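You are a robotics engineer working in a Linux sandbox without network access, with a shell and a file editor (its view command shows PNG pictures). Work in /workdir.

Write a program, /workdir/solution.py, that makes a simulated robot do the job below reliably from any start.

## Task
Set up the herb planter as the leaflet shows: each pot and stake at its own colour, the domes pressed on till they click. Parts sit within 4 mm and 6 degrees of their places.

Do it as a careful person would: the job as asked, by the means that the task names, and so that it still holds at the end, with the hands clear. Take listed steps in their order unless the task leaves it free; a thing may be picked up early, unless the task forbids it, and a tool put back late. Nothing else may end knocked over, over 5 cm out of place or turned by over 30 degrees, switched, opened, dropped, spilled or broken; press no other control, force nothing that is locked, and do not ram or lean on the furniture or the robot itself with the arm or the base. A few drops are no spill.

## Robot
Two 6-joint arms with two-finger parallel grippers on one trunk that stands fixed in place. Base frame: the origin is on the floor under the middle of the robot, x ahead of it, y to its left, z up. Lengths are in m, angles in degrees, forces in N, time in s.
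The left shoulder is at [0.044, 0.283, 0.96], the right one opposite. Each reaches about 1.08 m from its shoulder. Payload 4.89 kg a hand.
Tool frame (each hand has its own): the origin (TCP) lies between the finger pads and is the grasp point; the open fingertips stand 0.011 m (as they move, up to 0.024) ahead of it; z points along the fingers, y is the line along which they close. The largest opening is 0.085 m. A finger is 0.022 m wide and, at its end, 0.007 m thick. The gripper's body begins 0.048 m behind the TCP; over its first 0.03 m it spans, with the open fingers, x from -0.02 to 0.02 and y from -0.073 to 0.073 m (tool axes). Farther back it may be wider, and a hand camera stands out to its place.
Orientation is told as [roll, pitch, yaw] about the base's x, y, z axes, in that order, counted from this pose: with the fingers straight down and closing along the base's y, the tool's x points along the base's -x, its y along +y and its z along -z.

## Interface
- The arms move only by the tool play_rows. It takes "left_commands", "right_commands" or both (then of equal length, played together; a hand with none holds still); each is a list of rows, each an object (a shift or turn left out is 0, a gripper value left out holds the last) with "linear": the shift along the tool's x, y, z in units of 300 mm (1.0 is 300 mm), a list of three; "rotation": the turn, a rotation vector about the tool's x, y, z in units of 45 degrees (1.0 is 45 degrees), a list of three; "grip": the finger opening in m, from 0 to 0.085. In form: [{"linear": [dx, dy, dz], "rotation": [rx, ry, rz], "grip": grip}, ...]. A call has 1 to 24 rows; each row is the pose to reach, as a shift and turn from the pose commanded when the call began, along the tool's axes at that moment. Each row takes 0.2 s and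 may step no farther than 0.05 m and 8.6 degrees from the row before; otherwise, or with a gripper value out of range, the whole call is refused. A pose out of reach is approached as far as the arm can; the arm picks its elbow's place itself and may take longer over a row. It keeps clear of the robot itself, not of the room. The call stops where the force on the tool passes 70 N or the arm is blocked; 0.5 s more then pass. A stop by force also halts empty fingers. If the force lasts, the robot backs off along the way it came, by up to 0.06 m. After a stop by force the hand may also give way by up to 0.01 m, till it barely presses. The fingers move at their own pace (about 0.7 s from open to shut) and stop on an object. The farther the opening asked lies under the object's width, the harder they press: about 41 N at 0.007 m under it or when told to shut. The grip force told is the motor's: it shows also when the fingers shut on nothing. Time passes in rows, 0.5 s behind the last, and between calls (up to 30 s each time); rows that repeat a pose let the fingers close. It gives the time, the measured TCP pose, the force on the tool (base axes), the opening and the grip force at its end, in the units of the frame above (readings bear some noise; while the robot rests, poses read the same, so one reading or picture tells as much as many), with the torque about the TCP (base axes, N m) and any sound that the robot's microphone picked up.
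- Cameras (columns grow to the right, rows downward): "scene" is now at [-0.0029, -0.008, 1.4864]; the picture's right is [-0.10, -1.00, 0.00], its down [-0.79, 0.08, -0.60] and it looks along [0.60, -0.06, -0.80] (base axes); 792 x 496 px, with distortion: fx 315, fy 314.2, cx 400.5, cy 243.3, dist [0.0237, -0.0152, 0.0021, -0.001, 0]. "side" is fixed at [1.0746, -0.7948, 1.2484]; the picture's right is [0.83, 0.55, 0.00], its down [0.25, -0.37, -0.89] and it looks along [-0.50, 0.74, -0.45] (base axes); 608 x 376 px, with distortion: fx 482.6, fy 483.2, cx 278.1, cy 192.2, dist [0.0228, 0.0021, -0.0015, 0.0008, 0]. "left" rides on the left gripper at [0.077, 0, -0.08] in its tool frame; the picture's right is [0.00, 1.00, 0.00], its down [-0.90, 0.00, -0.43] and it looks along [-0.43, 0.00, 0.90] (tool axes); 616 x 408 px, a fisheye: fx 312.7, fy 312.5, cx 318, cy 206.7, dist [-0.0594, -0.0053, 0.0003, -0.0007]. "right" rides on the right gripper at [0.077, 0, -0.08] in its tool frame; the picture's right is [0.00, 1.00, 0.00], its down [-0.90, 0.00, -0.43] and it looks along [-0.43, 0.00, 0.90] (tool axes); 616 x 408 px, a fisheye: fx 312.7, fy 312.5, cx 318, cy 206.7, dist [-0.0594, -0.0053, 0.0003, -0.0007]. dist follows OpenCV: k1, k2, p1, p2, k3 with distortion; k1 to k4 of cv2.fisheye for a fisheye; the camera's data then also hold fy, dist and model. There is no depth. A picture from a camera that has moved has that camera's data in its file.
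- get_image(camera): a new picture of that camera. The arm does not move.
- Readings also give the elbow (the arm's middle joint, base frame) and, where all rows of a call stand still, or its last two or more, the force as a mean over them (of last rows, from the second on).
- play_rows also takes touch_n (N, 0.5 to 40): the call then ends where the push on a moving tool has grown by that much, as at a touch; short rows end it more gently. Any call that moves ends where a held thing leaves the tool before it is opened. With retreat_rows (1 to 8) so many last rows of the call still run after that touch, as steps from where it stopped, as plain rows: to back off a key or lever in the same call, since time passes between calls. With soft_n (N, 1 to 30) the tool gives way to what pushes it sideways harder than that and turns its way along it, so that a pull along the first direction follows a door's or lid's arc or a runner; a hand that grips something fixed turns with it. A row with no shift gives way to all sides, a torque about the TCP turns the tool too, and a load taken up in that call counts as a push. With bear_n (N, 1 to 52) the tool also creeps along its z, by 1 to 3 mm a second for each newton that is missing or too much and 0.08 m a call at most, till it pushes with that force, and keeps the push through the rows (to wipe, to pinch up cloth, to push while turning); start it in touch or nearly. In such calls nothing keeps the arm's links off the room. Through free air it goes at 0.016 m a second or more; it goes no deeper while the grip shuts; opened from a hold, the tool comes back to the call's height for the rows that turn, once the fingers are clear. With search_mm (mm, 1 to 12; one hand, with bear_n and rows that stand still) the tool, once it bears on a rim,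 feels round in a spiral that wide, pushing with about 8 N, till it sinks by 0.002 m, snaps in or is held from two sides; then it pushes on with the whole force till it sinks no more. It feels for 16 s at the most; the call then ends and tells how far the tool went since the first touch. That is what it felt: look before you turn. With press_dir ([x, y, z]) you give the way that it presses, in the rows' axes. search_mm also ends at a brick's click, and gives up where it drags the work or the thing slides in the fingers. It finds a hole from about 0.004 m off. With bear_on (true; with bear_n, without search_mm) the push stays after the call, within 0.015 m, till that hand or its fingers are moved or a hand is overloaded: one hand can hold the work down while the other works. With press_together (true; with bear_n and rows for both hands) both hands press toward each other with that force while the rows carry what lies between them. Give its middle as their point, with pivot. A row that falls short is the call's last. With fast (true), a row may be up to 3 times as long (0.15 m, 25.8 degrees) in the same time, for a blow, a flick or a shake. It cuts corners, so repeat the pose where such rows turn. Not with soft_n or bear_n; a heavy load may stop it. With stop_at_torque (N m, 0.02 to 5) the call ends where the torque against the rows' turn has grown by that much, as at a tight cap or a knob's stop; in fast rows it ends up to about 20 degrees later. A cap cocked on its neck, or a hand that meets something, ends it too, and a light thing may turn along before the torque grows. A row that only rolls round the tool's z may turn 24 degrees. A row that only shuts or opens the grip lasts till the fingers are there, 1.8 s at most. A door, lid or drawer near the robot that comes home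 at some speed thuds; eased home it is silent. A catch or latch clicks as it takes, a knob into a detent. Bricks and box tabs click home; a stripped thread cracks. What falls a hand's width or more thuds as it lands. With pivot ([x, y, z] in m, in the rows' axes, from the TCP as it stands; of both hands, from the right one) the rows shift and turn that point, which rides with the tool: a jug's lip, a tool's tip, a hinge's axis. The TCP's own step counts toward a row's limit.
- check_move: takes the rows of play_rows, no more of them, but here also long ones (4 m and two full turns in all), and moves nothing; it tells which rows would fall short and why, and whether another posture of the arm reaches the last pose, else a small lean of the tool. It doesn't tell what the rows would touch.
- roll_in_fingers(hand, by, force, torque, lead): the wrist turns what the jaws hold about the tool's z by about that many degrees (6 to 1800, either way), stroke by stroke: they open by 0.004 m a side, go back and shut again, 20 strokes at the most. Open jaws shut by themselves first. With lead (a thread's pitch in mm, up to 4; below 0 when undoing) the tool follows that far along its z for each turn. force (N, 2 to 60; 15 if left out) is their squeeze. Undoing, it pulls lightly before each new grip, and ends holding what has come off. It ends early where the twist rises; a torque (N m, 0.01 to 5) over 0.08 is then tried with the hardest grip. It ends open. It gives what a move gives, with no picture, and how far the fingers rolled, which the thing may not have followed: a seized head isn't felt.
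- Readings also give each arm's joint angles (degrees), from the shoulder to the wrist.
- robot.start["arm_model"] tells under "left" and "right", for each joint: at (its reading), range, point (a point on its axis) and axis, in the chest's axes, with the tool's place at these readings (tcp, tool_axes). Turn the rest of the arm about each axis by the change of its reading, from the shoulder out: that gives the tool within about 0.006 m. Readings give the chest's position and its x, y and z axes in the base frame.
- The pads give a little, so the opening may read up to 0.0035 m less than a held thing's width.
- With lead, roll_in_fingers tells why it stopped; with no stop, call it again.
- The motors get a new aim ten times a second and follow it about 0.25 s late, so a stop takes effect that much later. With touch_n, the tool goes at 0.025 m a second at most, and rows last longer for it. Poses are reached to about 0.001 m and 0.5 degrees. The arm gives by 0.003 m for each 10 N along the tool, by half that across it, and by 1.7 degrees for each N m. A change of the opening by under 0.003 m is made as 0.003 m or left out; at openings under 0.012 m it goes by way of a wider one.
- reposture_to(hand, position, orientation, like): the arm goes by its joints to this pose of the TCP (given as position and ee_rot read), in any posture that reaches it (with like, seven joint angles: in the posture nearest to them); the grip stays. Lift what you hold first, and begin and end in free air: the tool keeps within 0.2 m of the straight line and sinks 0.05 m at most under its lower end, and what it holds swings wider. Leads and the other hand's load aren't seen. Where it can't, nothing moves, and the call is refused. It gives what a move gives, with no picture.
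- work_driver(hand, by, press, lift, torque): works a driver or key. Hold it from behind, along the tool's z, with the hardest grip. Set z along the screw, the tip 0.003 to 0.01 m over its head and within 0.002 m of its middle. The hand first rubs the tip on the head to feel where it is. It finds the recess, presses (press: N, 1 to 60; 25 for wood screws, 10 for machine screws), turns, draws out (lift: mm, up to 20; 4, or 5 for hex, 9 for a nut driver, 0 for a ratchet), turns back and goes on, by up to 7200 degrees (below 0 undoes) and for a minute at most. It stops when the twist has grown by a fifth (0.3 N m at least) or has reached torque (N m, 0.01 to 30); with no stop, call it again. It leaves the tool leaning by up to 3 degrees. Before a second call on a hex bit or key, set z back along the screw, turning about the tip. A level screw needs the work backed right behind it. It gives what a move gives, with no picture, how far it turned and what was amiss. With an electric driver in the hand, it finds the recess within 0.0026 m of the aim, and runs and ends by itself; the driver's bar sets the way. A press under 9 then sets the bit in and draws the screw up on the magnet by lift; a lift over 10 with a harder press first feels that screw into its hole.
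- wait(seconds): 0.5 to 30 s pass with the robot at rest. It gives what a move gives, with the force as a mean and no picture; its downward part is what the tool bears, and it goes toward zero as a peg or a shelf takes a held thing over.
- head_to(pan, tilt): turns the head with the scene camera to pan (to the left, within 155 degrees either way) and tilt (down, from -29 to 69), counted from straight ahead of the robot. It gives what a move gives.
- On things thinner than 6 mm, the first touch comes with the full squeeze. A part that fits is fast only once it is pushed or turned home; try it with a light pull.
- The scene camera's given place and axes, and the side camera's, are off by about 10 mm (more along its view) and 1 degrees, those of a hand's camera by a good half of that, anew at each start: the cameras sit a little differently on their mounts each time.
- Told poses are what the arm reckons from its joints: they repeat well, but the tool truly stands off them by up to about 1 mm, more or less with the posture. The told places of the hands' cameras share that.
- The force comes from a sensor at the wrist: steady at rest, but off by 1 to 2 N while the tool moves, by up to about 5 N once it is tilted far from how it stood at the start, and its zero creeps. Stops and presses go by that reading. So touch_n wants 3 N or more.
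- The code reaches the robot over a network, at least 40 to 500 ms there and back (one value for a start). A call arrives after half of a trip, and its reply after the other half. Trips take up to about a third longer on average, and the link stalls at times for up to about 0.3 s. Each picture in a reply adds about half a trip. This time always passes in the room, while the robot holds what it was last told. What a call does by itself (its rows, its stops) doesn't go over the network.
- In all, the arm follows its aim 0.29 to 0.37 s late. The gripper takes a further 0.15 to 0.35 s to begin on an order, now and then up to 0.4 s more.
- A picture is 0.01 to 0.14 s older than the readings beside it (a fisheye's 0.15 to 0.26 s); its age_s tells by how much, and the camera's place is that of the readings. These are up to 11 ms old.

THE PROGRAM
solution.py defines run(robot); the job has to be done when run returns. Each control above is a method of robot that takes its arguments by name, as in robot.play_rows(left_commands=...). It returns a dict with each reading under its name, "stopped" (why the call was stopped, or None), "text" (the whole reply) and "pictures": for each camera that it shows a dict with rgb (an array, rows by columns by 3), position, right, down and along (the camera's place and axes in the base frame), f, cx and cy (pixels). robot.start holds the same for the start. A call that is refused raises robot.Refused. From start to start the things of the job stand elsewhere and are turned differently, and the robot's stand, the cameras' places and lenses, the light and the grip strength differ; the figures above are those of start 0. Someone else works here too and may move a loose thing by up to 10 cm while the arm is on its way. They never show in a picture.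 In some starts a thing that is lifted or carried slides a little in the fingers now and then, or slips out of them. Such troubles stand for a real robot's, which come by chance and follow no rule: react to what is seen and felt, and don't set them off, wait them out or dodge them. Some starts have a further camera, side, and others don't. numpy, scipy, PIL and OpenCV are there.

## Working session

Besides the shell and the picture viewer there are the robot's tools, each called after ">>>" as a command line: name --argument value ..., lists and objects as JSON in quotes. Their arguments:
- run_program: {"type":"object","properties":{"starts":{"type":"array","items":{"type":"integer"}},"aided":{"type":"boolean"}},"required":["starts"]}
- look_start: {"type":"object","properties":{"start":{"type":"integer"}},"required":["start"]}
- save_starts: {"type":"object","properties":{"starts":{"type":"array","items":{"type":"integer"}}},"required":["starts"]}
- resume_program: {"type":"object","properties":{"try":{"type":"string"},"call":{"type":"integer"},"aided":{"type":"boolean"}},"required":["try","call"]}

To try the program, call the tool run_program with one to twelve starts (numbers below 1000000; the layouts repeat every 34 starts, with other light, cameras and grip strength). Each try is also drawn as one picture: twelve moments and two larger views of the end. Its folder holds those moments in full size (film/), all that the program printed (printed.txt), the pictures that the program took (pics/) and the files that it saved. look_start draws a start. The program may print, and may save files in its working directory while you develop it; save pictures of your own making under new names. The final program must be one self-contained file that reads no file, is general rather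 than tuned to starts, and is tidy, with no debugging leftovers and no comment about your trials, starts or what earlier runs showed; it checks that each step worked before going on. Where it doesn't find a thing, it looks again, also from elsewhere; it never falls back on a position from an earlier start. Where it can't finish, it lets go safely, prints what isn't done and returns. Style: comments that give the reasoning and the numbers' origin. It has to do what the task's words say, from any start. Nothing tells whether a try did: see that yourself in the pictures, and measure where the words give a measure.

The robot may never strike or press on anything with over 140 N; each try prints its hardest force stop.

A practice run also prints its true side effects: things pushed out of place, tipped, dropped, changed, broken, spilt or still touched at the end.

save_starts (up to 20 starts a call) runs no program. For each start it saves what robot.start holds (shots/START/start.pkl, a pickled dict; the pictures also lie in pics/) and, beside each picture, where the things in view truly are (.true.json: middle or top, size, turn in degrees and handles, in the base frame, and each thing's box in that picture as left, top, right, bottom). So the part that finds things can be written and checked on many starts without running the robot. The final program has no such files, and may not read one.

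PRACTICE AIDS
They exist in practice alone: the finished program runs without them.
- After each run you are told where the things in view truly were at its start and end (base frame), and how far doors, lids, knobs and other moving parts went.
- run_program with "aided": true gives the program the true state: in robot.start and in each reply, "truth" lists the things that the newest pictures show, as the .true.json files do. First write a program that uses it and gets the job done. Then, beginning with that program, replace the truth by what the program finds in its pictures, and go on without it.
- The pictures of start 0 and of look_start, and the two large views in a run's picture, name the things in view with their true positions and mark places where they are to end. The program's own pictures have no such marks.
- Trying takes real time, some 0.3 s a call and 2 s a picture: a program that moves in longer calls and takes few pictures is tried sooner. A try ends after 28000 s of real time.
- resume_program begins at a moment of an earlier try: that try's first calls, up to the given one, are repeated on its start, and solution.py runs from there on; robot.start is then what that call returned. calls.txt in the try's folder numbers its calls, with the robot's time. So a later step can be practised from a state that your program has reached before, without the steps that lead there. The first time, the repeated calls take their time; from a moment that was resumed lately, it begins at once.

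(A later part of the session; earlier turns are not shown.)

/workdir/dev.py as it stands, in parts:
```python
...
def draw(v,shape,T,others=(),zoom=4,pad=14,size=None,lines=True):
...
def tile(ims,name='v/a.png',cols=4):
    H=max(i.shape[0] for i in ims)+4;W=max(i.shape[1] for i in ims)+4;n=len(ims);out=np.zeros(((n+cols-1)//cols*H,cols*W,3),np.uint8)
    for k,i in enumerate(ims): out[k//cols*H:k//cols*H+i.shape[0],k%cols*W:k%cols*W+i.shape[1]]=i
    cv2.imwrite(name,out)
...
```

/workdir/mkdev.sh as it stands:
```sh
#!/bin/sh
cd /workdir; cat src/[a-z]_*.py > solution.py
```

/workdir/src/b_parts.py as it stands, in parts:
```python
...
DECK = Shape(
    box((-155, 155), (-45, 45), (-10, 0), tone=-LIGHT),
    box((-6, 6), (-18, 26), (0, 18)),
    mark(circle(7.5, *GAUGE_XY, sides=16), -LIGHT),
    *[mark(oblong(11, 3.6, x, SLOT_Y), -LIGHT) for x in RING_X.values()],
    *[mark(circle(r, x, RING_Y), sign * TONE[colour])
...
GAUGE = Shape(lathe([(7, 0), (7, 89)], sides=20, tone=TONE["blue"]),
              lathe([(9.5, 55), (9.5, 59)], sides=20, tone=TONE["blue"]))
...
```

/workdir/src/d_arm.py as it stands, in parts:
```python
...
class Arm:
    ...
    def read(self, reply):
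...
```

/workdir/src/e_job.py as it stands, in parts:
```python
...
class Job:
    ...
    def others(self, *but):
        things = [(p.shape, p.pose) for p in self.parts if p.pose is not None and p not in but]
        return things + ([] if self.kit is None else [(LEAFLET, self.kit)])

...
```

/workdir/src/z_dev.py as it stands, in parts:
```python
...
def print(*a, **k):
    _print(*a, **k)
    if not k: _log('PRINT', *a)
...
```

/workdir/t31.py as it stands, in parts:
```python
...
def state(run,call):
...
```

```bash
cd /workdir; sed -n '180,200p' runs/031_start21/calls.txt | cut -c1-150; python mkresume.py 031_start21 195 "red = P['red pot']; red.strayed = True; red.origin = ST['first']['red pot']; red.lose(); s.look_round(red.last)"; tail -12 solution.py | cut -c1-200; grep -n "deck isn't\|beside the mast" -B12 runs/031_start5/log.txt | cut -c1-200 | head -40
```

```text
180 376.3 s play_rows
181 379.2 s play_rows
182 380.8 s play_rows
183 383.2 s play_rows
184 383.6 s check_move
185 387.9 s play_rows
186 388.0 s get_image
187 388.7 s check_move
188 392.9 s play_rows
189 393.0 s get_image
190 393.6 s check_move
191 398.6 s play_rows
192 398.8 s get_image
193 399.2 s check_move
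194 404.2 s play_rows
195 404.4 s get_image
196 434.6 s check_move
197 440.0 s play_rows
198 440.2 s get_image
199 440.6 s check_move
200 446.2 s play_rows
        if T is not None and p.holder: s.holders.append(T)
        if T is not None and 0 in p.stands and abs(T[2, 3] - s.board) < 3: s.spots.append(apply(T, p.shape.centre)[:2])
        p.pose = ST['poses'][p.name]; p.placed = p.clicked = p is s.tank or p.sits()
        if p.pose is None: p.last = apply(T, p.shape.centre)
    part = P[ST['part']]
    red = P['red pot']; red.strayed = True; red.origin = ST['first']['red pot']; red.lose(); s.look_round(red.last)
Job.lay_out = lay_out
def run(robot):
    class R:
        start = dict(ST['start'], **{k: v for k, v in robot.start.items()})
        def __getattr__(s, n): return getattr(robot, n)
    _run2(R())
480-[372 746s p74] MOVED cress stake [106.0 100.0 855.0] -> [106.0 100.0 815.0] t0 y-0
481-[372 746s p75] base deck [ -2.0 132.6 816.0] t0.1 y0.0 q0.62 sh0.66 L67 [61] d[-0.1  0.2  0.0][-0.0 -0.0 -0.0] ERR[-1.2 -0.3 -1.0] t0 y-0
482-[372 746s p75] check red stake [105.8  99.7 785.9] t0.3 y0.3 q0.81 sh0.66 L13 [81] off[-0.2 -0.0 -0.0][ 0.2 -0.3  0.2] s0.66/0.66 ERR[-0.2 -0.1 -1.1] t0 y-0
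483-[372 746s p75] plan gauge cost 11.6 right [218.2 177.8 849.1] r[  7.0 -14.0  55.0] -> [143.9 103.9 861.4] r[ 22.0  -2.0 169.0] 
484-[375 754s p76] hover gauge [220.9 182.4 748.5] t0.1 y45.4 q0.64 sh0.58 L26 [64]  ERR[-0.9  0.7 -2.0] t0 y-0
485-[375 754s p76] hover2 gauge [220.7 182.1 748.8] t0.2 y45.4 q0.60 sh0.58 L80 [62 58 69 49]  ERR[-1.1  0.3 -1.7] t0 y-0
486-[379 761s p76] gripped gauge [217.9 177.8 849.2] r[  7.0 -14.0  55.0] F [-0.6  0.9  0.3] op 13.5 
487-[383 770s p76] MOVED water gauge [222.0 182.0 795.0] -> [138.0 104.0 875.0] t0 y115
488-[383 770s p77] held gauge [137.1 104.3 827.8] t1.2 y170.1 q0.60 sh0.55 L35 [59] slide[0.0 0.1 0.1][ 0.1 -0.8 -0.1] s0.55/0.57 high None ERR[-0.4  0.2 -2.7] t0 y115
489-[383 770s p77] base deck [ -1.8 131.6 816.0] t0.1 y-0.0 q0.03 sh0.18 L33 [3] d[ 0.2 -1.1  0.0][ 0.0 -0.0 -0.1] ERR[-0.9 -1.4 -1.0] t0 y-0
490-[383 770s p77] base deck [  0.5 131.3 816.0] t0.1 y0.0 q0.01 sh0.09 L35 [0] d[ 2.5 -1.4 -0.0][ 0.0  0.0 -0.0] ERR[ 1.3 -1.7 -1.0] t0 y-0
491-[386 781s p77] setdown gauge
492:[388 784s p77] PRINT the deck isn't where it was
```

>>> resume_program --try "031_start21" --call 194 --aided true

```text
start 21: the program ran to its end; ended at 1046 s after 322 calls; force stops 0; side effects: none; picture: runs/032_start21/film.png
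truly, at the start (base frame, m): pot deck middle [0.575, -0.125, 0.773], turned -45.0 degrees; basil seedling pot middle [0.476, 0.09, 0.786], turned -45.0 degrees; basil stake middle [0.577, 0.245, 0.779], turned -45.0 degrees; dill seedling pot middle [0.354, 0.085, 0.786], turned -45.0 degrees; dill stake middle [0.509, 0.177, 0.779], turned -45.0 degrees; thyme seedling pot middle [0.417, 0.148, 0.786], turned -45.0 degrees; thyme stake middle [0.611, 0.278, 0.779], turned -45.0 degrees; cress seedling pot middle [0.412, 0.026, 0.786], turned -45.0 degrees; cress stake middle [0.543, 0.211, 0.779], turned -45.0 degrees; water gauge middle [0.861, -0.154, 0.795], turned -45.0 degrees; lamp mast middle [0.947, -0.17, 0.766], turned -45.0 degrees; grow lamp middle [0.779, 0.079, 0.768], turned -45.0 degrees; clear dome middle [0.79, -0.224, 0.774], turned -45.0 degrees; clear dome middle [0.776, -0.419, 0.769], turned 28.0 degrees; clear dome middle [0.867, -0.311, 0.774], turned -25.0 degrees; clear dome middle [0.711, -0.301, 0.774], turned 28.0 degrees
truly, at the end (base frame, m): pot deck middle [0.668, -0.033, 0.821], turned -45.0 degrees; basil seedling pot middle [0.598, 0.05, 0.816], turned -53.0 degrees; basil stake middle [0.568, 0.02, 0.815], turned -45.0 degrees; dill seedling pot middle [0.642, 0.004, 0.816], turned -110.0 degrees; dill stake middle [0.613, -0.024, 0.815], turned -44.0 degrees; thyme seedling pot middle [0.705, -0.059, 0.816], turned -111.0 degrees; thyme stake middle [0.677, -0.088, 0.815], turned -45.0 degrees; cress seedling pot middle [0.75, -0.103, 0.816], turned 55.0 degrees; cress stake middle [0.721, -0.132, 0.815], turned -45.0 degrees; water gauge middle [0.748, -0.152, 0.806], turned 71.0 degrees; lamp mast middle [0.711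, 0.012, 0.881], turned 135.0 degrees; grow lamp middle [0.687, -0.012, 0.967], turned -45.0 degrees; clear dome middle [0.75, -0.103, 0.845], turned -52.0 degrees; clear dome middle [0.598, 0.05, 0.845], turned 65.0 degrees; clear dome middle [0.705, -0.059, 0.845], turned -28.0 degrees; clear dome middle [0.642, 0.004, 0.845], turned 11.0 degrees
The planter is set up.
real 1624s cpu 87s shots 60
```

```bash
cd /workdir; grep -v "candidate\|stock\| check \| base " runs/032_start21/log.txt | cut -c1-210 | head -50; cp -r src old/src_032
```

```text
[13 428s p3] searching tank 4
[13 428s p3] found dome for the yellow pot [222.0 -29.0 750.9] t3.2 y46.9 q0.46 p0.25 sh0.37 L96 [52 34 40]  ERR[-0.1 -1.8  0.3] t0 y73
[13 428s p3] found red pot [ 24.6  43.9 801.6] t127.3 y-177.7 q0.71 p0.65 sh0.68 L159 [69 71 69 71]  ERR[-0.8  0.1 -0.6] t127 y114
[13 428s p3] plan red pot cost 34.9 right [ 65.3  42.9 808.5] r[52.0 10.0 97.0] -> [-231.5  -10.8  805.6] r[-13.0 -17.0 104.0] STOPOVER
[16 463s p4] hover red pot [ 25.4  44.0 801.4] t126.7 y-177.5 q0.00 p0.33 sh0.53 L70 [0]  ERR[ 0.4 -0.1 -0.6] t127 y114
[16 463s p4] hover2 red pot [ 24.8  43.9 801.3] t127.2 y-177.9 q0.00 p0.49 sh0.59 L226 [ 0 70 69 71 67]  ERR[-0.7  0.3 -0.8] t127 y114
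[20 472s p4] gripped red pot [ 66.0  42.4 808.2] r[52.0 10.0 97.0] F [ 2.3 -0.4  2.1] op 54.4 
[23 480s p4] setdown red pot
[28 490s p4] MOVED cress seedling pot [ 50.0  57.0 781.0] -> [-213.0   -6.0  776.0] t76 y97
[37 507s p8] searching tank 4
[37 507s p8] plan red pot cost 13.8 right [-203.6   -5.7  787.2] r[ 4.0 32.0 20.0] -> [-222.0   73.8  797.1] r[ 33.0 -36.0  80.0] STOPOVER
[41 520s p9] hover red pot [-246.2  -15.3  767.5] t75.6 y105.6 q0.51 p0.37 sh0.55 L83 [51]  ERR[-0.2 -0.1  0.2] t76 y97
[41 520s p9] hover2 red pot [-246.3  -15.3  767.4] t75.6 y105.5 q0.51 p0.37 sh0.55 L83 [51]  ERR[-0.2 -0.1  0.1] t76 y97
[45 528s p9] gripped red pot [-204.4   -4.8  786.3] r[ 4.0 32.0 20.0] F [ 2.2 -0.8  1.1] op 51.7 
[48 536s p9] setdown red pot
[54 548s p9] MOVED cress seedling pot [-213.0   -6.0  776.0] -> [-221.0   82.0  786.0] t0 y134
[63 565s p13] searching tank 4
[63 565s p13] plan red pot cost 0.3 right [-220.9   82.3  814.8] r[ 0.0 -0.0 85.0] -> [108.3 140.6 844.5] r[ 0.0 -0.0 50.0] 
[66 570s p14] hover red pot [-220.9   81.6  751.6] t0.2 y84.9 q0.76 p0.46 sh0.73 L81 [76]  ERR[ 0.1 -0.1  0.6] t0 y134
[66 570s p14] hover2 red pot [-220.9   81.6  751.6] t0.2 y84.9 q0.76 p0.46 sh0.73 L81 [76]  ERR[ 0.1 -0.1  0.6] t0 y134
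[70 577s p14] gripped red pot [-220.4   81.5  814.7] r[-0.0  0.0 85.0] F [ 1.4 -0.5  0.6] op 43.9 
[73 584s p14] MOVED cress seedling pot [-221.0   82.0  786.0] -> [108.0 142.0 866.0] t1 y100
[73 584s p15] held red pot [108.2 142.0 831.5] t0.8 y50.3 q0.55 p0.27 sh0.53 L75 [55] slide[ 0.1 -0.2 -0.2][-0.1 -0.1  0.0] s0.53/0.53 high None ERR[ 0.5 -0.2  0.5] t1 y100
[75 590s p15] peck red pot [0.0 0.0] [-0.2 -0.7 -0.0] F [1.3 0.1 1.1] op 43.5 
[78 594s p15] MOVED cress seedling pot [108.0 142.0 866.0] -> [108.0 141.0 816.0] t0 y99
[78 594s p16] plan dome for the green pot cost 1.4 right [353.3 -65.5 780.3] r[12.0  8.0 25.0] -> [-107.8  140.4  858.0] r[ 0.0 -0.0 60.0] 
[81 599s p17] hover dome for the green pot [347.1 -59.2 745.3] t14.2 y45.2 q0.62 p0.37 sh0.60 L62 [62]  ERR[ 0.3 -0.1 -0.9] t14 y73
[81 599s p17] hover2 dome for the green pot [347.1 -59.2 745.2] t14.2 y45.0 q0.62 p0.37 sh0.60 L62 [62]  ERR[ 0.4 -0.1 -1.0] t14 y73
[85 606s p17] gripped dome for the green pot [353.5 -64.8 780.0] r[12.0  9.0 25.0] F [ 1.4 -0.6  1.4] op 50.0 
[89 615s p17] MOVED clear dome [351.0 -63.0 769.0] -> [-108.0  140.0  889.0] t1 y108
[89 615s p18] held dome for the green pot [-107.6  140.7  865.0] t0.2 y60.0 q0.53 p0.37 sh0.51 L58 [53] slide[-0.3 -0.2 -0.6][-0.0  0.1 -0.0] s0.51/0.50 high None ERR[ 0.5  0.5 -0.5] t1 y108
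[91 619s p18] peck dome for the green pot [0.0 0.0] [0.1 0.2 0.2] F [ 1.1 -0.1  1.1] op 50.7 
[94 623s p18] MOVED clear dome [-108.0  140.0  889.0] -> [-108.0  140.0  846.0] t0 y110
[97 627s p19] pressed dome for the green pot [-107.1  141.0  893.2] r[ 0.0  0.0 60.0] F [ 1.1 -0.4  1.2] op 0.0  4
[98 630s p19] TEXT ['heard: snap']
[98 630s p19] pressed dome for the green pot [-107.1  140.8  891.9] r[ 0.0 -0.0 60.0] F [-4.5 -4.8 29.4] op 0.0 SNAP 30
[99 632s p19] plan dome for the yellow pot cost 1.1 right [221.2 -27.2 786.9] r[-3.0 -0.0 47.0] -> [-45.6 139.4 857.9] r[ 0.0  0.0 30.0] 
[102 637s p20] hover dome for the yellow pot [220.8 -26.2 750.6] t0.5 y46.3 q0.52 p0.29 sh0.48 L61 [51]  ERR[-0.6  0.0  0.1] t0 y73
[102 637s p20] hover2 dome for the yellow pot [220.7 -26.3 751.5] t0.2 y46.4 q0.45 p0.34 sh0.38 L158 [49 54 30 23]  ERR[-0.9 -0.3  1.0] t0 y73
[106 645s p20] gripped dome for the yellow pot [220.6 -26.3 788.1] r[ 0.0  0.0 46.0] F [ 0.9 -0.1  0.9] op 50.0 SNAP
[109 651s p20] MOVED clear dome [-108.0  140.0  846.0] -> [-46.0 139.0 886.0] t1 y57
[109 651s p21] held dome for the yellow pot [-46.2 139.1 862.8] t1.2 y30.8 q0.55 p0.41 sh0.53 L58 [55] slide[-0.0 -0.2  0.5][ 0.0 -0.8 -0.0] s0.53/0.53 high None ERR[-0.8 -0.1  0.3] t1 y57
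[111 656s p21] peck dome for the yellow pot [0.0 0.0] [ 0.2 -0.1  1.0] F [0.9 0.0 0.7] op 50.7 
[114 660s p21] MOVED clear dome [-46.0 139.0 886.0] -> [-108.0  140.0  845.0] t0 y110
[114 660s p21] MOVED clear dome [222.0 -26.0 774.0] -> [-45.0 140.0 846.0] t0 y56
[117 664s p22] pressed dome for the yellow pot [-45.3 139.6 893.5] r[ 0.0  0.0 30.0] F [ 0.8 -0.1  1.6] op 0.0  4
[118 668s p22] TEXT ['heard: snap']
[118 668s p22] pressed dome for the yellow pot [-45.2 140.1 891.9] r[ 0.0  0.0 30.0] F [-5.5 -3.5 30.7] op 0.0 SNAP 30
[119 669s p22] plan dome for the purple pot cost 0.7 right [338.8  77.4 786.2] r[ 0.0  0.0 44.0] -> [ 44.6 140.5 857.8] r[ 0.0  0.0 40.0] 
[122 674s p23] hover dome for the purple pot [338.6  77.4 749.7] t0.8 y44.1 q0.56 p0.33 sh0.54 L61 [55]  ERR[ 0.4 -0.1 -0.8] t0 y20
```

```bash
cd /workdir; grep -c peck runs/031_*/log.txt; grep "peck" runs/031_start116/log.txt | awk '{print $5,$6}' | sed 's/\[.*//' | sort | uniq -c; grep -n "beside the mast" -B8 -A3 runs/031_start15/log.txt | cut -c1-220; python t21.py 031_start5 77 >/dev/null 2>&1; cat t21.py
```

```text
runs/031_start106/log.txt:17
runs/031_start107/log.txt:26
runs/031_start111/log.txt:23
runs/031_start114/log.txt:23
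runs/031_start115/log.txt:19
runs/031_start116/log.txt:42
runs/031_start15/log.txt:28
runs/031_start17/log.txt:20
runs/031_start21/log.txt:7
runs/031_start27/log.txt:28
runs/031_start5/log.txt:22
runs/031_start9/log.txt:16
      1 deck 
      4 dome for
      2 gauge 
      1 green pot
      3 green stake
      1 lamp 
      1 mast 
      1 purple pot
      2 purple stake
      1 red pot
      1 red stake
      1 yellow pot
     23 yellow stake
492-[428 863s p82] candidate mast [287.9 354.0 765.2] t89.9 y2.8 q0.48 sh0.47 L294 [37 37 55 59] score 0.47 ERR[-1.7 31.0 -0.6] t90 y3
493-[428 863s p82] candidate mast [574.7 221.1 748.7] t85.9 y-82.1 q0.20 sh0.19 L167 [19 17 20 22] score 0.19 ERR[181.4 -14.9 -10.2] t90 y3
494-[428 863s p82] candidate mast [604.7 115.6 767.6] t96.7 y-127.6 q0.30 sh0.29 L116 [22 32 34] score 0.29 ERR[232.9 -45.3 -10.2] t90 y3
495-[428 863s p82] candidate mast [ -0.8 196.5 780.5] t0.0 y0.1 q0.00 sh0.00 L0 [] score 0.00 ERR[-295.2  -26.7  114.5] t90 y3
496-[428 863s p82] found mast [299.2 123.3 765.6] t90.1 y2.8 q0.59 sh0.59 L302 [48 45 71 71]  ERR[-0.2  0.0 -0.6] t90 y3
497-[428 863s p82] plan mast cost 17.8 right [295.5 174.8 778.9] r[ 37.0  32.0 -80.0] -> [ -0.8 183.1 928.9] r[ 35.0 -35.0  85.0] 
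498-[433 895s p83] hover mast [299.5 123.3 765.5] t90.3 y2.9 q0.60 sh0.58 L74 [60]  ERR[-0.0 -0.0 -0.9] t90 y3
499-[433 895s p83] hover2 mast [299.2 123.2 765.5] t90.1 y2.8 q0.58 sh0.57 L374 [52 48 45 72 69]  ERR[-0.2 -0.1 -0.6] t90 y3
500:[437 904s p83] PRINT the fingers met something beside the mast
501-[437 904s p83] trouble mast
502-[449 924s p87] searching tank 4
503-[449 924s p87] check dome for the red pot [107.0 140.5 820.6] t0.6 y0.3 q0.67 sh0.58 L55 [72 60] off[ 0.9 -0.6 -0.0][0.2 0.5 0.0] s0.58/0.58 ERR[-0.5 -0.7 -0.9] t0 y7
from dev import *
import sys
run=sys.argv[1]; 
tile([cv2.imread(f'runs/{run}/s{int(i):03d}.png') for i in sys.argv[2:]],'v/a.png',2)
```

```bash
cd /workdir; grep -n "yellow stake\|dill stake" runs/031_start116/log.txt | grep -v "candidate\|check\|stock" | cut -c1-230; grep -n "base deck" runs/031_start116/log.txt | sed -n '14,34p' | cut -c1-200
```

```text
146:[84 173s p24] found yellow stake [-258.8  168.6  750.8] t0.1 y179.1 q0.70 sh0.64 L29 [59 70 78]  ERR[ 0.3 -0.3 -0.2] t0 y-0
336:[275 583s p55] plan yellow stake cost 4.8 right [-258.9  168.6  813.5] r[-0.0 -0.0 89.0] -> [-43.1 100.5 849.3] r[-0.0  0.0 90.0] 
337:[278 587s p56] hover yellow stake [-258.4  169.1  750.5] t0.1 y-0.0 q0.81 sh0.66 L14 [80]  ERR[ 0.8  0.2 -0.5] t0 y-0
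338:[278 587s p56] hover2 yellow stake [-258.5  168.7  751.0] t0.1 y-0.3 q0.74 sh0.69 L43 [78 70 65 78]  ERR[ 0.7 -0.2 -0.0] t0 y-0
339:[282 596s p56] gripped yellow stake [-258.4  168.5  813.8] r[-0.0 -0.0 90.0] F [0.8 0.0 0.9] op 30.1 
340:[285 602s p56] MOVED dill stake [-259.0  169.0  779.0] -> [-43.0 102.0 851.0] t0 y-0
341:[285 602s p57] held yellow stake [-43.0 100.8 825.3] t1.7 y0.2 q0.62 sh0.55 L22 [62] slide[3.0 0.1 4.0][-0.0 -1.9 -0.1] s0.30/0.55 high None ERR[ 0.3 -2.5  2.3] t0 y-0
343:[289 609s p57] peck yellow stake [0.0 0.0] [-0.1  1.0 33.0] F [0.1 0.5 1.3] op 30.1 
344:[291 610s p58] held yellow stake [-42.9 102.5 824.7] t0.3 y-0.3 q0.59 sh0.52 L23 [58] slide[-1.6 -0.2  3.0][0.1 0.2 0.0] s0.52/0.54 high 3.0 ERR[ 0.3 -1.2 -0.3] t2 y-0
346:[294 616s p58] peck yellow stake [0.0 0.0] [-0.3  0.2 29.8] F [0.4 0.1 1.5] op 30.1 
347:[299 622s p58] peck yellow stake [ 0.0 -0.5] [ 0.6 -0.5 29.9] F [0.2 0.4 1.2] op 30.1 
348:[302 627s p58] peck yellow stake [0.0 0.9] [-0.2  0.9 29.6] F [0.1 0.0 0.8] op 30.1 
349:[304 629s p58] MOVED dill stake [-43.0 102.0 851.0] -> [-43.0 101.0 860.0] t3 y-0
350:[304 629s p59] held yellow stake [-42.7 101.9 832.2] t0.2 y-0.4 q0.57 sh0.51 L23 [57] slide[-1.0 -0.0 -0.4][0.0 0.0 0.0] s0.51/0.58 high -0.4 ERR[0.6 0.8 0.2] t3 y-0
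352:[308 635s p59] peck yellow stake [0.1 0.8] [ 0.3 -0.3 30.1] F [0.0 0.9 1.3] op 30.1 
353:[311 640s p59] peck yellow stake [0.1 0.8] [-0.4  0.9 30.0] F [0.4 0.6 1.1] op 30.1 
354:[315 645s p59] peck yellow stake [ 0.0 -1.1] [-0.5 -1.4 30.0] F [0.7 0.7 1.6] op 30.1 
355:[317 647s p59] MOVED dill stake [-43.0 101.0 860.0] -> [-44.0  97.0 857.0] t5 y-0
356:[317 647s p60] held yellow stake [-43.3  95.8 828.6] t3.9 y0.2 q0.67 sh0.60 L23 [67] slide[-1.1  0.0  0.2][ 0.0  3.6 -0.1] s0.46/0.60 high -0.0 ERR[ 0.6  0.2 -0.4] t5 y-0
358:[319 651s p60] peck yellow stake [ 0.0 -1.1] [-0.2 -1.9 29.8] F [0.9 0.5 0.9] op 30.1 
359:[323 656s p60] peck yellow stake [-0.1 -1.0] [-0.7 -1.2 29.9] F [0.5 0.5 1.4] op 30.1 
360:[328 664s p60] peck yellow stake [0.3 0.4] [ 0.6  0.0 29.8] F [0.6 0.3 0.9] op 30.1 
361:[330 665s p60] MOVED dill stake [-44.0  97.0 857.0] -> [-43.0 100.0 853.0] t3 y-0
362:[330 665s p61] held yellow stake [-42.5 100.7 824.9] t0.1 y-0.4 q0.61 sh0.54 L23 [60] slide[-0.2  0.1 -0.2][-0.0 -0.1  0.1] s0.54/0.55 high -0.2 ERR[ 0.1  0.4 -0.1] t3 y-0
364:[332 669s p61] peck yellow stake [ 0.1 -0.9] [ 0.0 -0.8 30.0] F [0.8 0.6 1.0] op 30.1 
365:[335 673s p61] peck yellow stake [0.0 0.2] [ 0.2  0.3 29.8] F [0.6 0.8 1.3] op 30.1 
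366:[339 679s p61] peck yellow stake [0.4 1.2] [ 0.6  1.7 29.7] F [1.4 0.4 1.0] op 30.1 
367:[341 681s p61] MOVED dill stake [-43.0 100.0 853.0] -> [-43.0 100.0 861.0] t4 y-0
368:[341 681s p62] held yellow stake [-42.2 101.4 832.4] t0.2 y-0.4 q0.59 sh0.52 L23 [59] slide[ 0.0 -0.1 -0.3][0.0 0.2 0.0] s0.52/0.59 high -0.3 ERR[ 0.4  1.2 -0.6] t4 y-0
370:[343 685s p62] peck yellow stake [-0.8 -0.1] [-0.8  0.2 29.9] F [1.1 0.5 1.2] op 30.1 
371:[346 689s p62] peck yellow stake [ 0.4 -1.2] [ 0.1 -1.2 30.0] F [1.2 0.7 1.0] op 30.1 
372:[351 696s p62] peck yellow stake [0.3 1.0] [-0.1  1.5 29.9] F [0.7 0.4 0.9] op 30.1 
373:[353 698s p62] MOVED dill stake [-43.0 100.0 861.0] -> [-43.0 100.0 857.0] t4 y-0
374:[353 698s p63] held yellow stake [-42.8  98.1 828.4] t3.3 y-0.3 q0.64 sh0.57 L23 [64] slide[-1.1  0.0  0.1][0.0 3.4 0.1] s0.47/0.57 high -0.1 ERR[ 0.6  0.1 -0.6] t4 y-0
376:[355 702s p63] peck yellow stake [0.3 1.0] [ 0.9  1.0 29.7] F [1.0 0.2 0.4] op 30.1 
377:[358 706s p63] peck yellow stake [ 0.0 -2.6] [-0.4 -2.9 29.8] F [1.3 0.4 1.0] op 30.1 
378:[361 710s p63] peck yellow stake [-0.8 -0.4] [-0.8 -0.4 29.9] F [0.9 0.5 1.5] op 30.1 
379:[363 712s p63] MOVED dill stake [-43.0 100.0 857.0] -> [-45.0 100.0 853.0] t2 y-0
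380:[363 712s p64] held yellow stake [-43.9  99.4 825.3] t0.4 y-0.4 q0.65 sh0.57 L24 [64] slide[-0.1  0.1 -0.1][-0.0  0.5  0.0] s0.57/0.53 high -0.1 ERR[ 0.9 -0.0  0.3] t2 y-0
382:[365 715s p64] peck yellow stake [-0.7 -0.2] [-0.6 -0.4 30.0] F [0.6 0.8 1.3] op 30.1 
383:[369 721s p64] peck yellow stake [0.0 3.2] [ 0.2  3.7 29.8] F [1.1 0.4 1.3] op 30.1 
384:[372 725s p64] peck yellow stake [ 0.2 -2.3] [ 0.1 -2.0 29.5] F [1.2 0.5 1.3] op 30.1 
385:[374 727s p64] MOVED dill stake [-45.0 100.0 853.0] -> [-43.0  98.0 861.0] t3 y-0
386:[374 727s p65] held yellow stake [-42.7  98.2 832.4] t0.2 y-0.2 q0.55 sh0.49 L23 [55] slide[-0.2 -0.1 -0.5][ 0.1  0.0 -0.1] s0.49/0.54 high -0.5 ERR[ 0.5  0.1 -0.6] t3 y-0
388:[376 732s p65] peck yellow stake [-0.1  3.0] [-0.1  3.0 12.3] F [ 0.9 -0.4 -1.1] op 30.1 
389:[377 734s p65] push yellow stake [-0.1  3.0] [0.1 2.5 9.4] F [0.1 0.0 0.7] op 30.1 
390:[378 736s p65] push yellow stake [-0.1  3.0] [-0.2  2.4  8.0] F [ 0.9 -0.1 -1.3] op 30.1 
391:[381 740s p65] MOVED dill stake [-43.0  98.0 861.0] -> [-43.0 101.0 815.0] t0 y-0
479:[497 1002s p89] END [('pot deck', [1, 133, 821], 0), ('basil seedling pot', [-107, 142, 816], 0), ('basil stake', [-107, 101, 815], 0), ('dill seedling pot', [-43, 142, 816], 0), ('dill stake', [-43, 101, 815], 0), ('thyme see
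298:[226 490s p48] base deck [  2.1 132.6 816.7] t0.1 y-0.2 q0.67 sh0.68 L149 [66] d[-0.1 -0.2  0.0][ 0.0  0.0 -0.0] ERR[ 0.6  0.0 -0.3] t0 y-0
310:[241 520s p50] base deck [  2.4 132.9 816.8] t0.1 y-0.2 q0.77 sh0.76 L115 [77] d[0.3 0.3 0.1][ 0.0 -0.0  0.0] ERR[ 0.9  0.3 -0.2] t0 y-0
315:[248 533s p51] base deck [  2.2 132.9 816.8] t0.1 y-0.2 q0.76 sh0.74 L115 [76] d[-0.2 -0.0 -0.0][ 0.0  0.0 -0.0] ERR[ 0.7  0.3 -0.2] t0 y-0
326:[263 564s p53] base deck [  1.8 133.4 816.7] t0.1 y-0.2 q0.56 sh0.71 L81 [55] d[-0.3  0.6 -0.1][0.0 0.0 0.1] ERR[-0.4  0.2 -0.3] t0 y-0
330:[267 569s p54] base deck [  1.8 133.3 816.7] t0.1 y-0.1 q0.53 sh0.71 L79 [52] d[-0.0 -0.2 -0.0][0.0 0.0 0.0] ERR[-0.4 -0.0 -0.3] t0 y-0
334:[275 583s p55] base deck [  1.9 133.4 816.6] t0.1 y-0.1 q0.62 sh0.71 L88 [62] d[ 0.1  0.2 -0.1][0.0 0.0 0.0] ERR[-0.3  0.2 -0.4] t0 y-0
342:[285 602s p57] base deck [  2.1 133.3 816.7] t0.1 y-0.1 q0.56 sh0.69 L86 [55] d[ 0.2 -0.2  0.1][0.0 0.0 0.0] ERR[-0.1 -0.0 -0.3] t0 y-0
345:[291 610s p58] base deck [  2.0 133.0 816.6] t0.1 y-0.1 q0.56 sh0.69 L86 [56] d[-0.1 -0.2 -0.0][ 0.0  0.0 -0.0] ERR[-0.2 -0.2 -0.4] t0 y-0
351:[304 629s p59] base deck [  2.3 133.3 816.6] t0.1 y-0.1 q0.50 sh0.70 L87 [49] d[0.2 0.3 0.0][0.0 0.0 0.0] ERR[ 0.0  0.1 -0.4] t0 y-0
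357:[317 647s p60] base deck [  2.2 133.4 816.6] t0.1 y-0.1 q0.55 sh0.68 L84 [54] d[-0.1  0.1 -0.0][ 0.0  0.0 -0.0] ERR[-0.0  0.2 -0.4] t0 y-0
363:[330 665s p61] base deck [  2.2 133.2 816.7] t0.1 y-0.1 q0.56 sh0.70 L90 [56] d[-0.0 -0.2  0.0][ 0.0 -0.0  0.0] ERR[-0.0 -0.1 -0.3] t0 y-0
369:[341 681s p62] base deck [  2.1 133.1 816.7] t0.1 y-0.1 q0.56 sh0.69 L92 [55] d[-0.1 -0.1  0.1][ 0.0  0.0 -0.0] ERR[-0.1 -0.1 -0.3] t0 y-0
375:[353 698s p63] base deck [  2.0 133.2 816.8] t0.1 y-0.1 q0.57 sh0.70 L92 [56] d[-0.0  0.0  0.0][0.0 0.0 0.0] ERR[-0.2 -0.1 -0.2] t0 y-0
381:[363 712s p64] base deck [  2.1 133.2 816.8] t0.1 y-0.1 q0.56 sh0.69 L93 [55] d[0.0 0.1 0.0][ 0.0  0.0 -0.0] ERR[-0.1 -0.0 -0.2] t0 y-0
387:[374 727s p65] base deck [  2.3 133.1 816.8] t0.1 y-0.1 q0.60 sh0.71 L98 [60] d[ 0.2 -0.2  0.1][0.0 0.0 0.0] ERR[ 0.1 -0.2 -0.2] t0 y-0
392:[381 740s p66] base deck [  2.1 133.2 816.8] t0.1 y-0.0 q0.60 sh0.69 L99 [60] d[-0.2  0.1 -0.0][0.0 0.0 0.0] ERR[-0.1 -0.1 -0.2] t0 y-0
400:[391 761s p68] base deck [  2.0 132.9 816.8] t0.1 y-0.1 q0.85 sh0.79 L73 [85] d[-0.1 -0.3 -0.0][ 0.0 -0.0 -0.1] ERR[-0.2 -0.4 -0.2] t0 y-0
404:[395 766s p69] base deck [  2.0 132.8 816.8] t0.1 y-0.1 q0.84 sh0.78 L76 [84] d[-0.0 -0.1  0.0][ 0.0 -0.0 -0.0] ERR[-0.2 -0.5 -0.2] t0 y-0
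407:[401 778s p70] base deck [  2.1 133.0 816.8] t0.1 y-0.1 q0.83 sh0.78 L70 [83] d[ 0.1  0.2 -0.0][ 0.0  0.0 -0.0] ERR[-0.1 -0.3 -0.2] t0 y-0
415:[411 799s p72] base deck [  2.2 132.6 816.8] t0.1 y-0.1 q0.79 sh0.75 L63 [78] d[ 0.1 -0.4  0.0][-0.0 -0.0  0.0] ERR[-0.0 -0.7 -0.2] t0 y-0
418:[416 810s p73] base deck [  2.3 132.4 816.8] t0.1 y-0.2 q0.79 sh0.73 L68 [79] d[ 0.1 -0.2 -0.0][-0.0 -0.0 -0.1] ERR[ 0.1 -0.9 -0.2] t0 y-0
```

View /workdir/v/a.png

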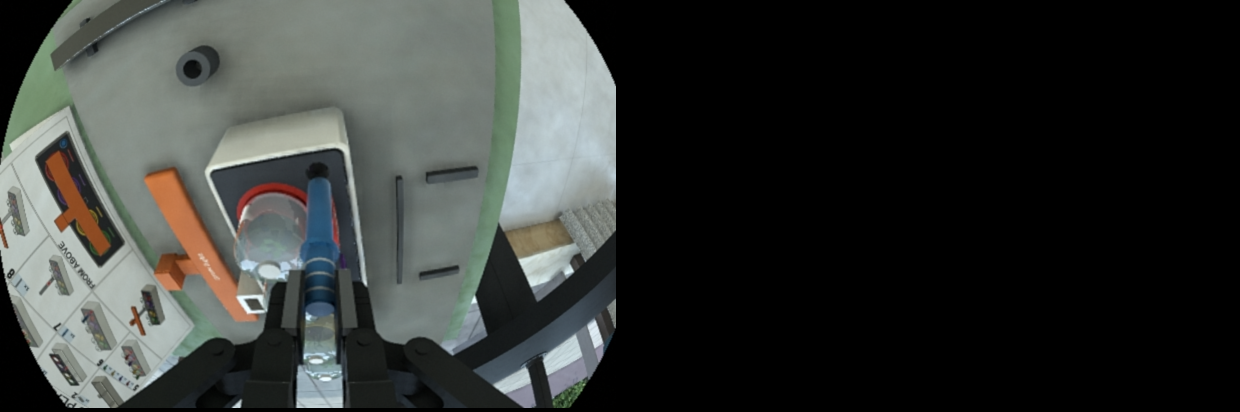

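```bash
cd /workdir; cat > t58.py <<'EOF'
from t31 import *
d,j,P,K,ev=state('031_start5',383); v=d['v'][77]; e=[e for e in d['events'] if e['what']=='held' and e['call']==383][0]
oth=j.others(P['deck'])+[(GAUGE,e['pose'])]
tile([draw(v,DECK,P['deck'].pose,oth,size=700),draw(v,DECK,P['deck'].pose,oth,size=700,lines=False)],cols=2)
EOF
python t58.py; python - <<'EOF'
import glob,re,collections
H=collections.defaultdict(list)
for f in sorted(glob.glob('runs/0[23]*/log.txt')):
    if int(f[5:8])<23: continue
    c=collections.Counter(m[1] for m in re.finditer(r'\] peck ([a-z ]+) \[',open(f).read()))
    for k,n in c.items(): H['dome' if k.startswith('dome') else k.split()[-1]].append((n,f[5:-8]))
for k,L in H.items(): print(k,len(L),sorted(collections.Counter(n for n,_ in L).items()),sorted(L)[-3:])
EOF
grep -h "base deck" runs/0[23]*/log.txt | awk '{for(i=1;i<=NF;i++) if($i ~ /^sh0/){s=substr($i,3)+0; if(s<0.33) print FILENAME,$0}}' | cut -c1-150 | tail -20
```

```text
deck 60 [(1, 50), (2, 3), (3, 2), (4, 2), (6, 1), (7, 2)] [(6, '024_start23'), (7, '030_start114'), (7, '030_start115')]
pot 241 [(1, 241)] [(1, '031_start9'), (1, '031_start9'), (1, '032_start21')]
dome 231 [(1, 228), (2, 1), (3, 1), (5, 1)] [(2, '031_start111'), (3, '031_start15'), (5, '024_start22')]
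stake 228 [(1, 98), (2, 83), (3, 20), (4, 8), (5, 10), (6, 1), (7, 1), (8, 3), (9, 1), (10, 2), (23, 1)] [(10, '024_start20'), (10, '031_start27'), (23, '031_start116')]
gauge 57 [(1, 47), (2, 6), (3, 2), (4, 1), (5, 1)] [(3, '032_start21'), (4, '027_start8'), (5, '031_start114')]
mast 56 [(1, 45), (2, 9), (4, 1), (5, 1)] [(2, '031_start5'), (4, '024_start22'), (5, '027_start2')]
lamp 56 [(1, 47), (2, 7), (5, 1), (29, 1)] [(2, '031_start114'), (5, '024_start24'), (29, '023_start6')]
- [179 364s p42] base deck [ -1.0 130.9 817.0] t0.1 y0.1 q0.35 sh0.31 L111 [34] d[-1.0 -1.4  0.2][-0.0  0.0  0.1] ERR[-0.8 -2.2  0.0] t0 y-0
- [179 364s p42] base deck [ -1.1 130.8 817.0] t0.1 y0.0 q0.35 sh0.31 L110 [34] d[-1.2 -1.5  0.2][-0.0 -0.0  0.1] ERR[-1.0 -2.3  0.0] t0 y-0
- [173 370s p41] base deck [ -1.4 130.8 817.1] t0.0 y-0.1 q0.37 sh0.32 L101 [37] d[-1.3 -2.1  0.1][-0.0  0.0  0.0] ERR[-1.5 -1.5  0.1] t0 y0
- [173 370s p41] base deck [ -1.6 130.7 817.1] t0.0 y-0.1 q0.37 sh0.32 L101 [36] d[-1.4 -2.2  0.1][-0.0 -0.0 -0.0] ERR[-1.6 -1.6  0.1] t0 y0
- [177 348s p42] base deck [  0.9 131.3 816.6] t0.1 y-0.0 q0.25 sh0.28 L111 [25] d[-0.3 -1.3  0.1][ 0.0 -0.0  0.1] ERR[ 0.7 -1.3 -0.4] t0 y-0
- [177 348s p42] base deck [  0.7 131.3 816.6] t0.1 y0.0 q0.23 sh0.25 L111 [23] d[-0.5 -1.3  0.1][-0.0 -0.0  0.1] ERR[ 0.5 -1.4 -0.4] t0 y-0
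- [180 346s p42] base deck [  1.4 131.5 816.5] t0.1 y-0.0 q0.29 sh0.32 L108 [29] d[-0.5 -1.3  0.0][0.0 0.0 0.1] ERR[-0.5 -1.1 -0.5] t0 y-0
- [180 346s p42] base deck [  1.2 131.5 816.5] t0.1 y-0.0 q0.28 sh0.30 L108 [28] d[-0.7 -1.4  0.1][-0.0  0.0  0.1] ERR[-0.7 -1.2 -0.5] t0 y-0
- [427 835s p75] base deck [  2.9 131.2 816.8] t0.1 y-0.3 q0.12 sh0.23 L31 [11] d[ 0.6 -1.2  0.0][ 0.0 -0.0 -0.1] ERR[ 0.7 -2.0 -0.2] t0 y-0
- [427 835s p75] base deck [  3.0 130.9 816.8] t0.1 y-0.2 q0.08 sh0.21 L31 [8] d[ 0.7 -1.5  0.0][ 0.0 -0.0  0.0] ERR[ 0.8 -2.4 -0.2] t0 y-0
- [336 650s p66] base deck [ -0.2 130.1 817.0] t0.1 y0.1 q0.29 sh0.27 L70 [28] d[-0.2 -0.2 -0.0][ 0.0 -0.0 -0.0] ERR[-0.2 -2.9 -0.0] t0 y-0
- [336 650s p66] base deck [ -0.2 130.0 817.0] t0.1 y0.1 q0.29 sh0.28 L70 [28] d[-0.3 -0.3 -0.0][ 0.0 -0.0 -0.0] ERR[-0.2 -2.9 -0.0] t0 y-0
- [340 655s p67] base deck [ -0.1 130.0 817.0] t0.1 y0.1 q0.27 sh0.25 L70 [27] d[-0.2 -0.3 -0.0][ 0.0 -0.0 -0.0] ERR[-0.1 -2.9 -0.0] t0 y-0
- [340 655s p67] base deck [ -0.3 130.0 817.0] t0.1 y0.1 q0.27 sh0.25 L70 [27] d[-0.3 -0.3 -0.0][ 0.0 -0.0 -0.0] ERR[-0.3 -2.9 -0.0] t0 y-0
- [350 671s p68] base deck [ -0.0 129.8 817.1] t0.1 y0.1 q0.33 sh0.31 L75 [32] d[-0.1 -0.5  0.1][ 0.0 -0.0 -0.0] ERR[-0.0 -3.1  0.1] t0 y-0
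- [350 671s p68] base deck [ -0.1 129.8 817.1] t0.1 y0.0 q0.32 sh0.31 L75 [32] d[-0.1 -0.5  0.1][ 0.0 -0.0 -0.0] ERR[-0.0 -3.1  0.1] t0 y-0
- [220 450s p49] base deck [ -2.8 130.8 815.9] t0.1 y0.1 q0.25 sh0.22 L84 [25] d[-0.3 -1.4  0.0][-0.0  0.0  0.1] ERR[-1.9 -2.1 -1.1] t0 y-0
- [220 450s p49] base deck [ -2.8 130.8 815.9] t0.1 y0.1 q0.25 sh0.22 L84 [24] d[-0.4 -1.4  0.0][-0.0  0.0  0.0] ERR[-2.0 -2.2 -1.1] t0 y-0
- [383 770s p77] base deck [ -1.8 131.6 816.0] t0.1 y-0.0 q0.03 sh0.18 L33 [3] d[ 0.2 -1.1  0.0][ 0.0 -0.0 -0.1] ERR[-0.9 -1.4 -1.0] t0 y-0
- [383 770s p77] base deck [  0.5 131.3 816.0] t0.1 y0.0 q0.01 sh0.09 L35 [0] d[ 2.5 -1.4 -0.0][ 0.0  0.0 -0.0] ERR[ 1.3 -1.7 -1.0] t0 y-0
```

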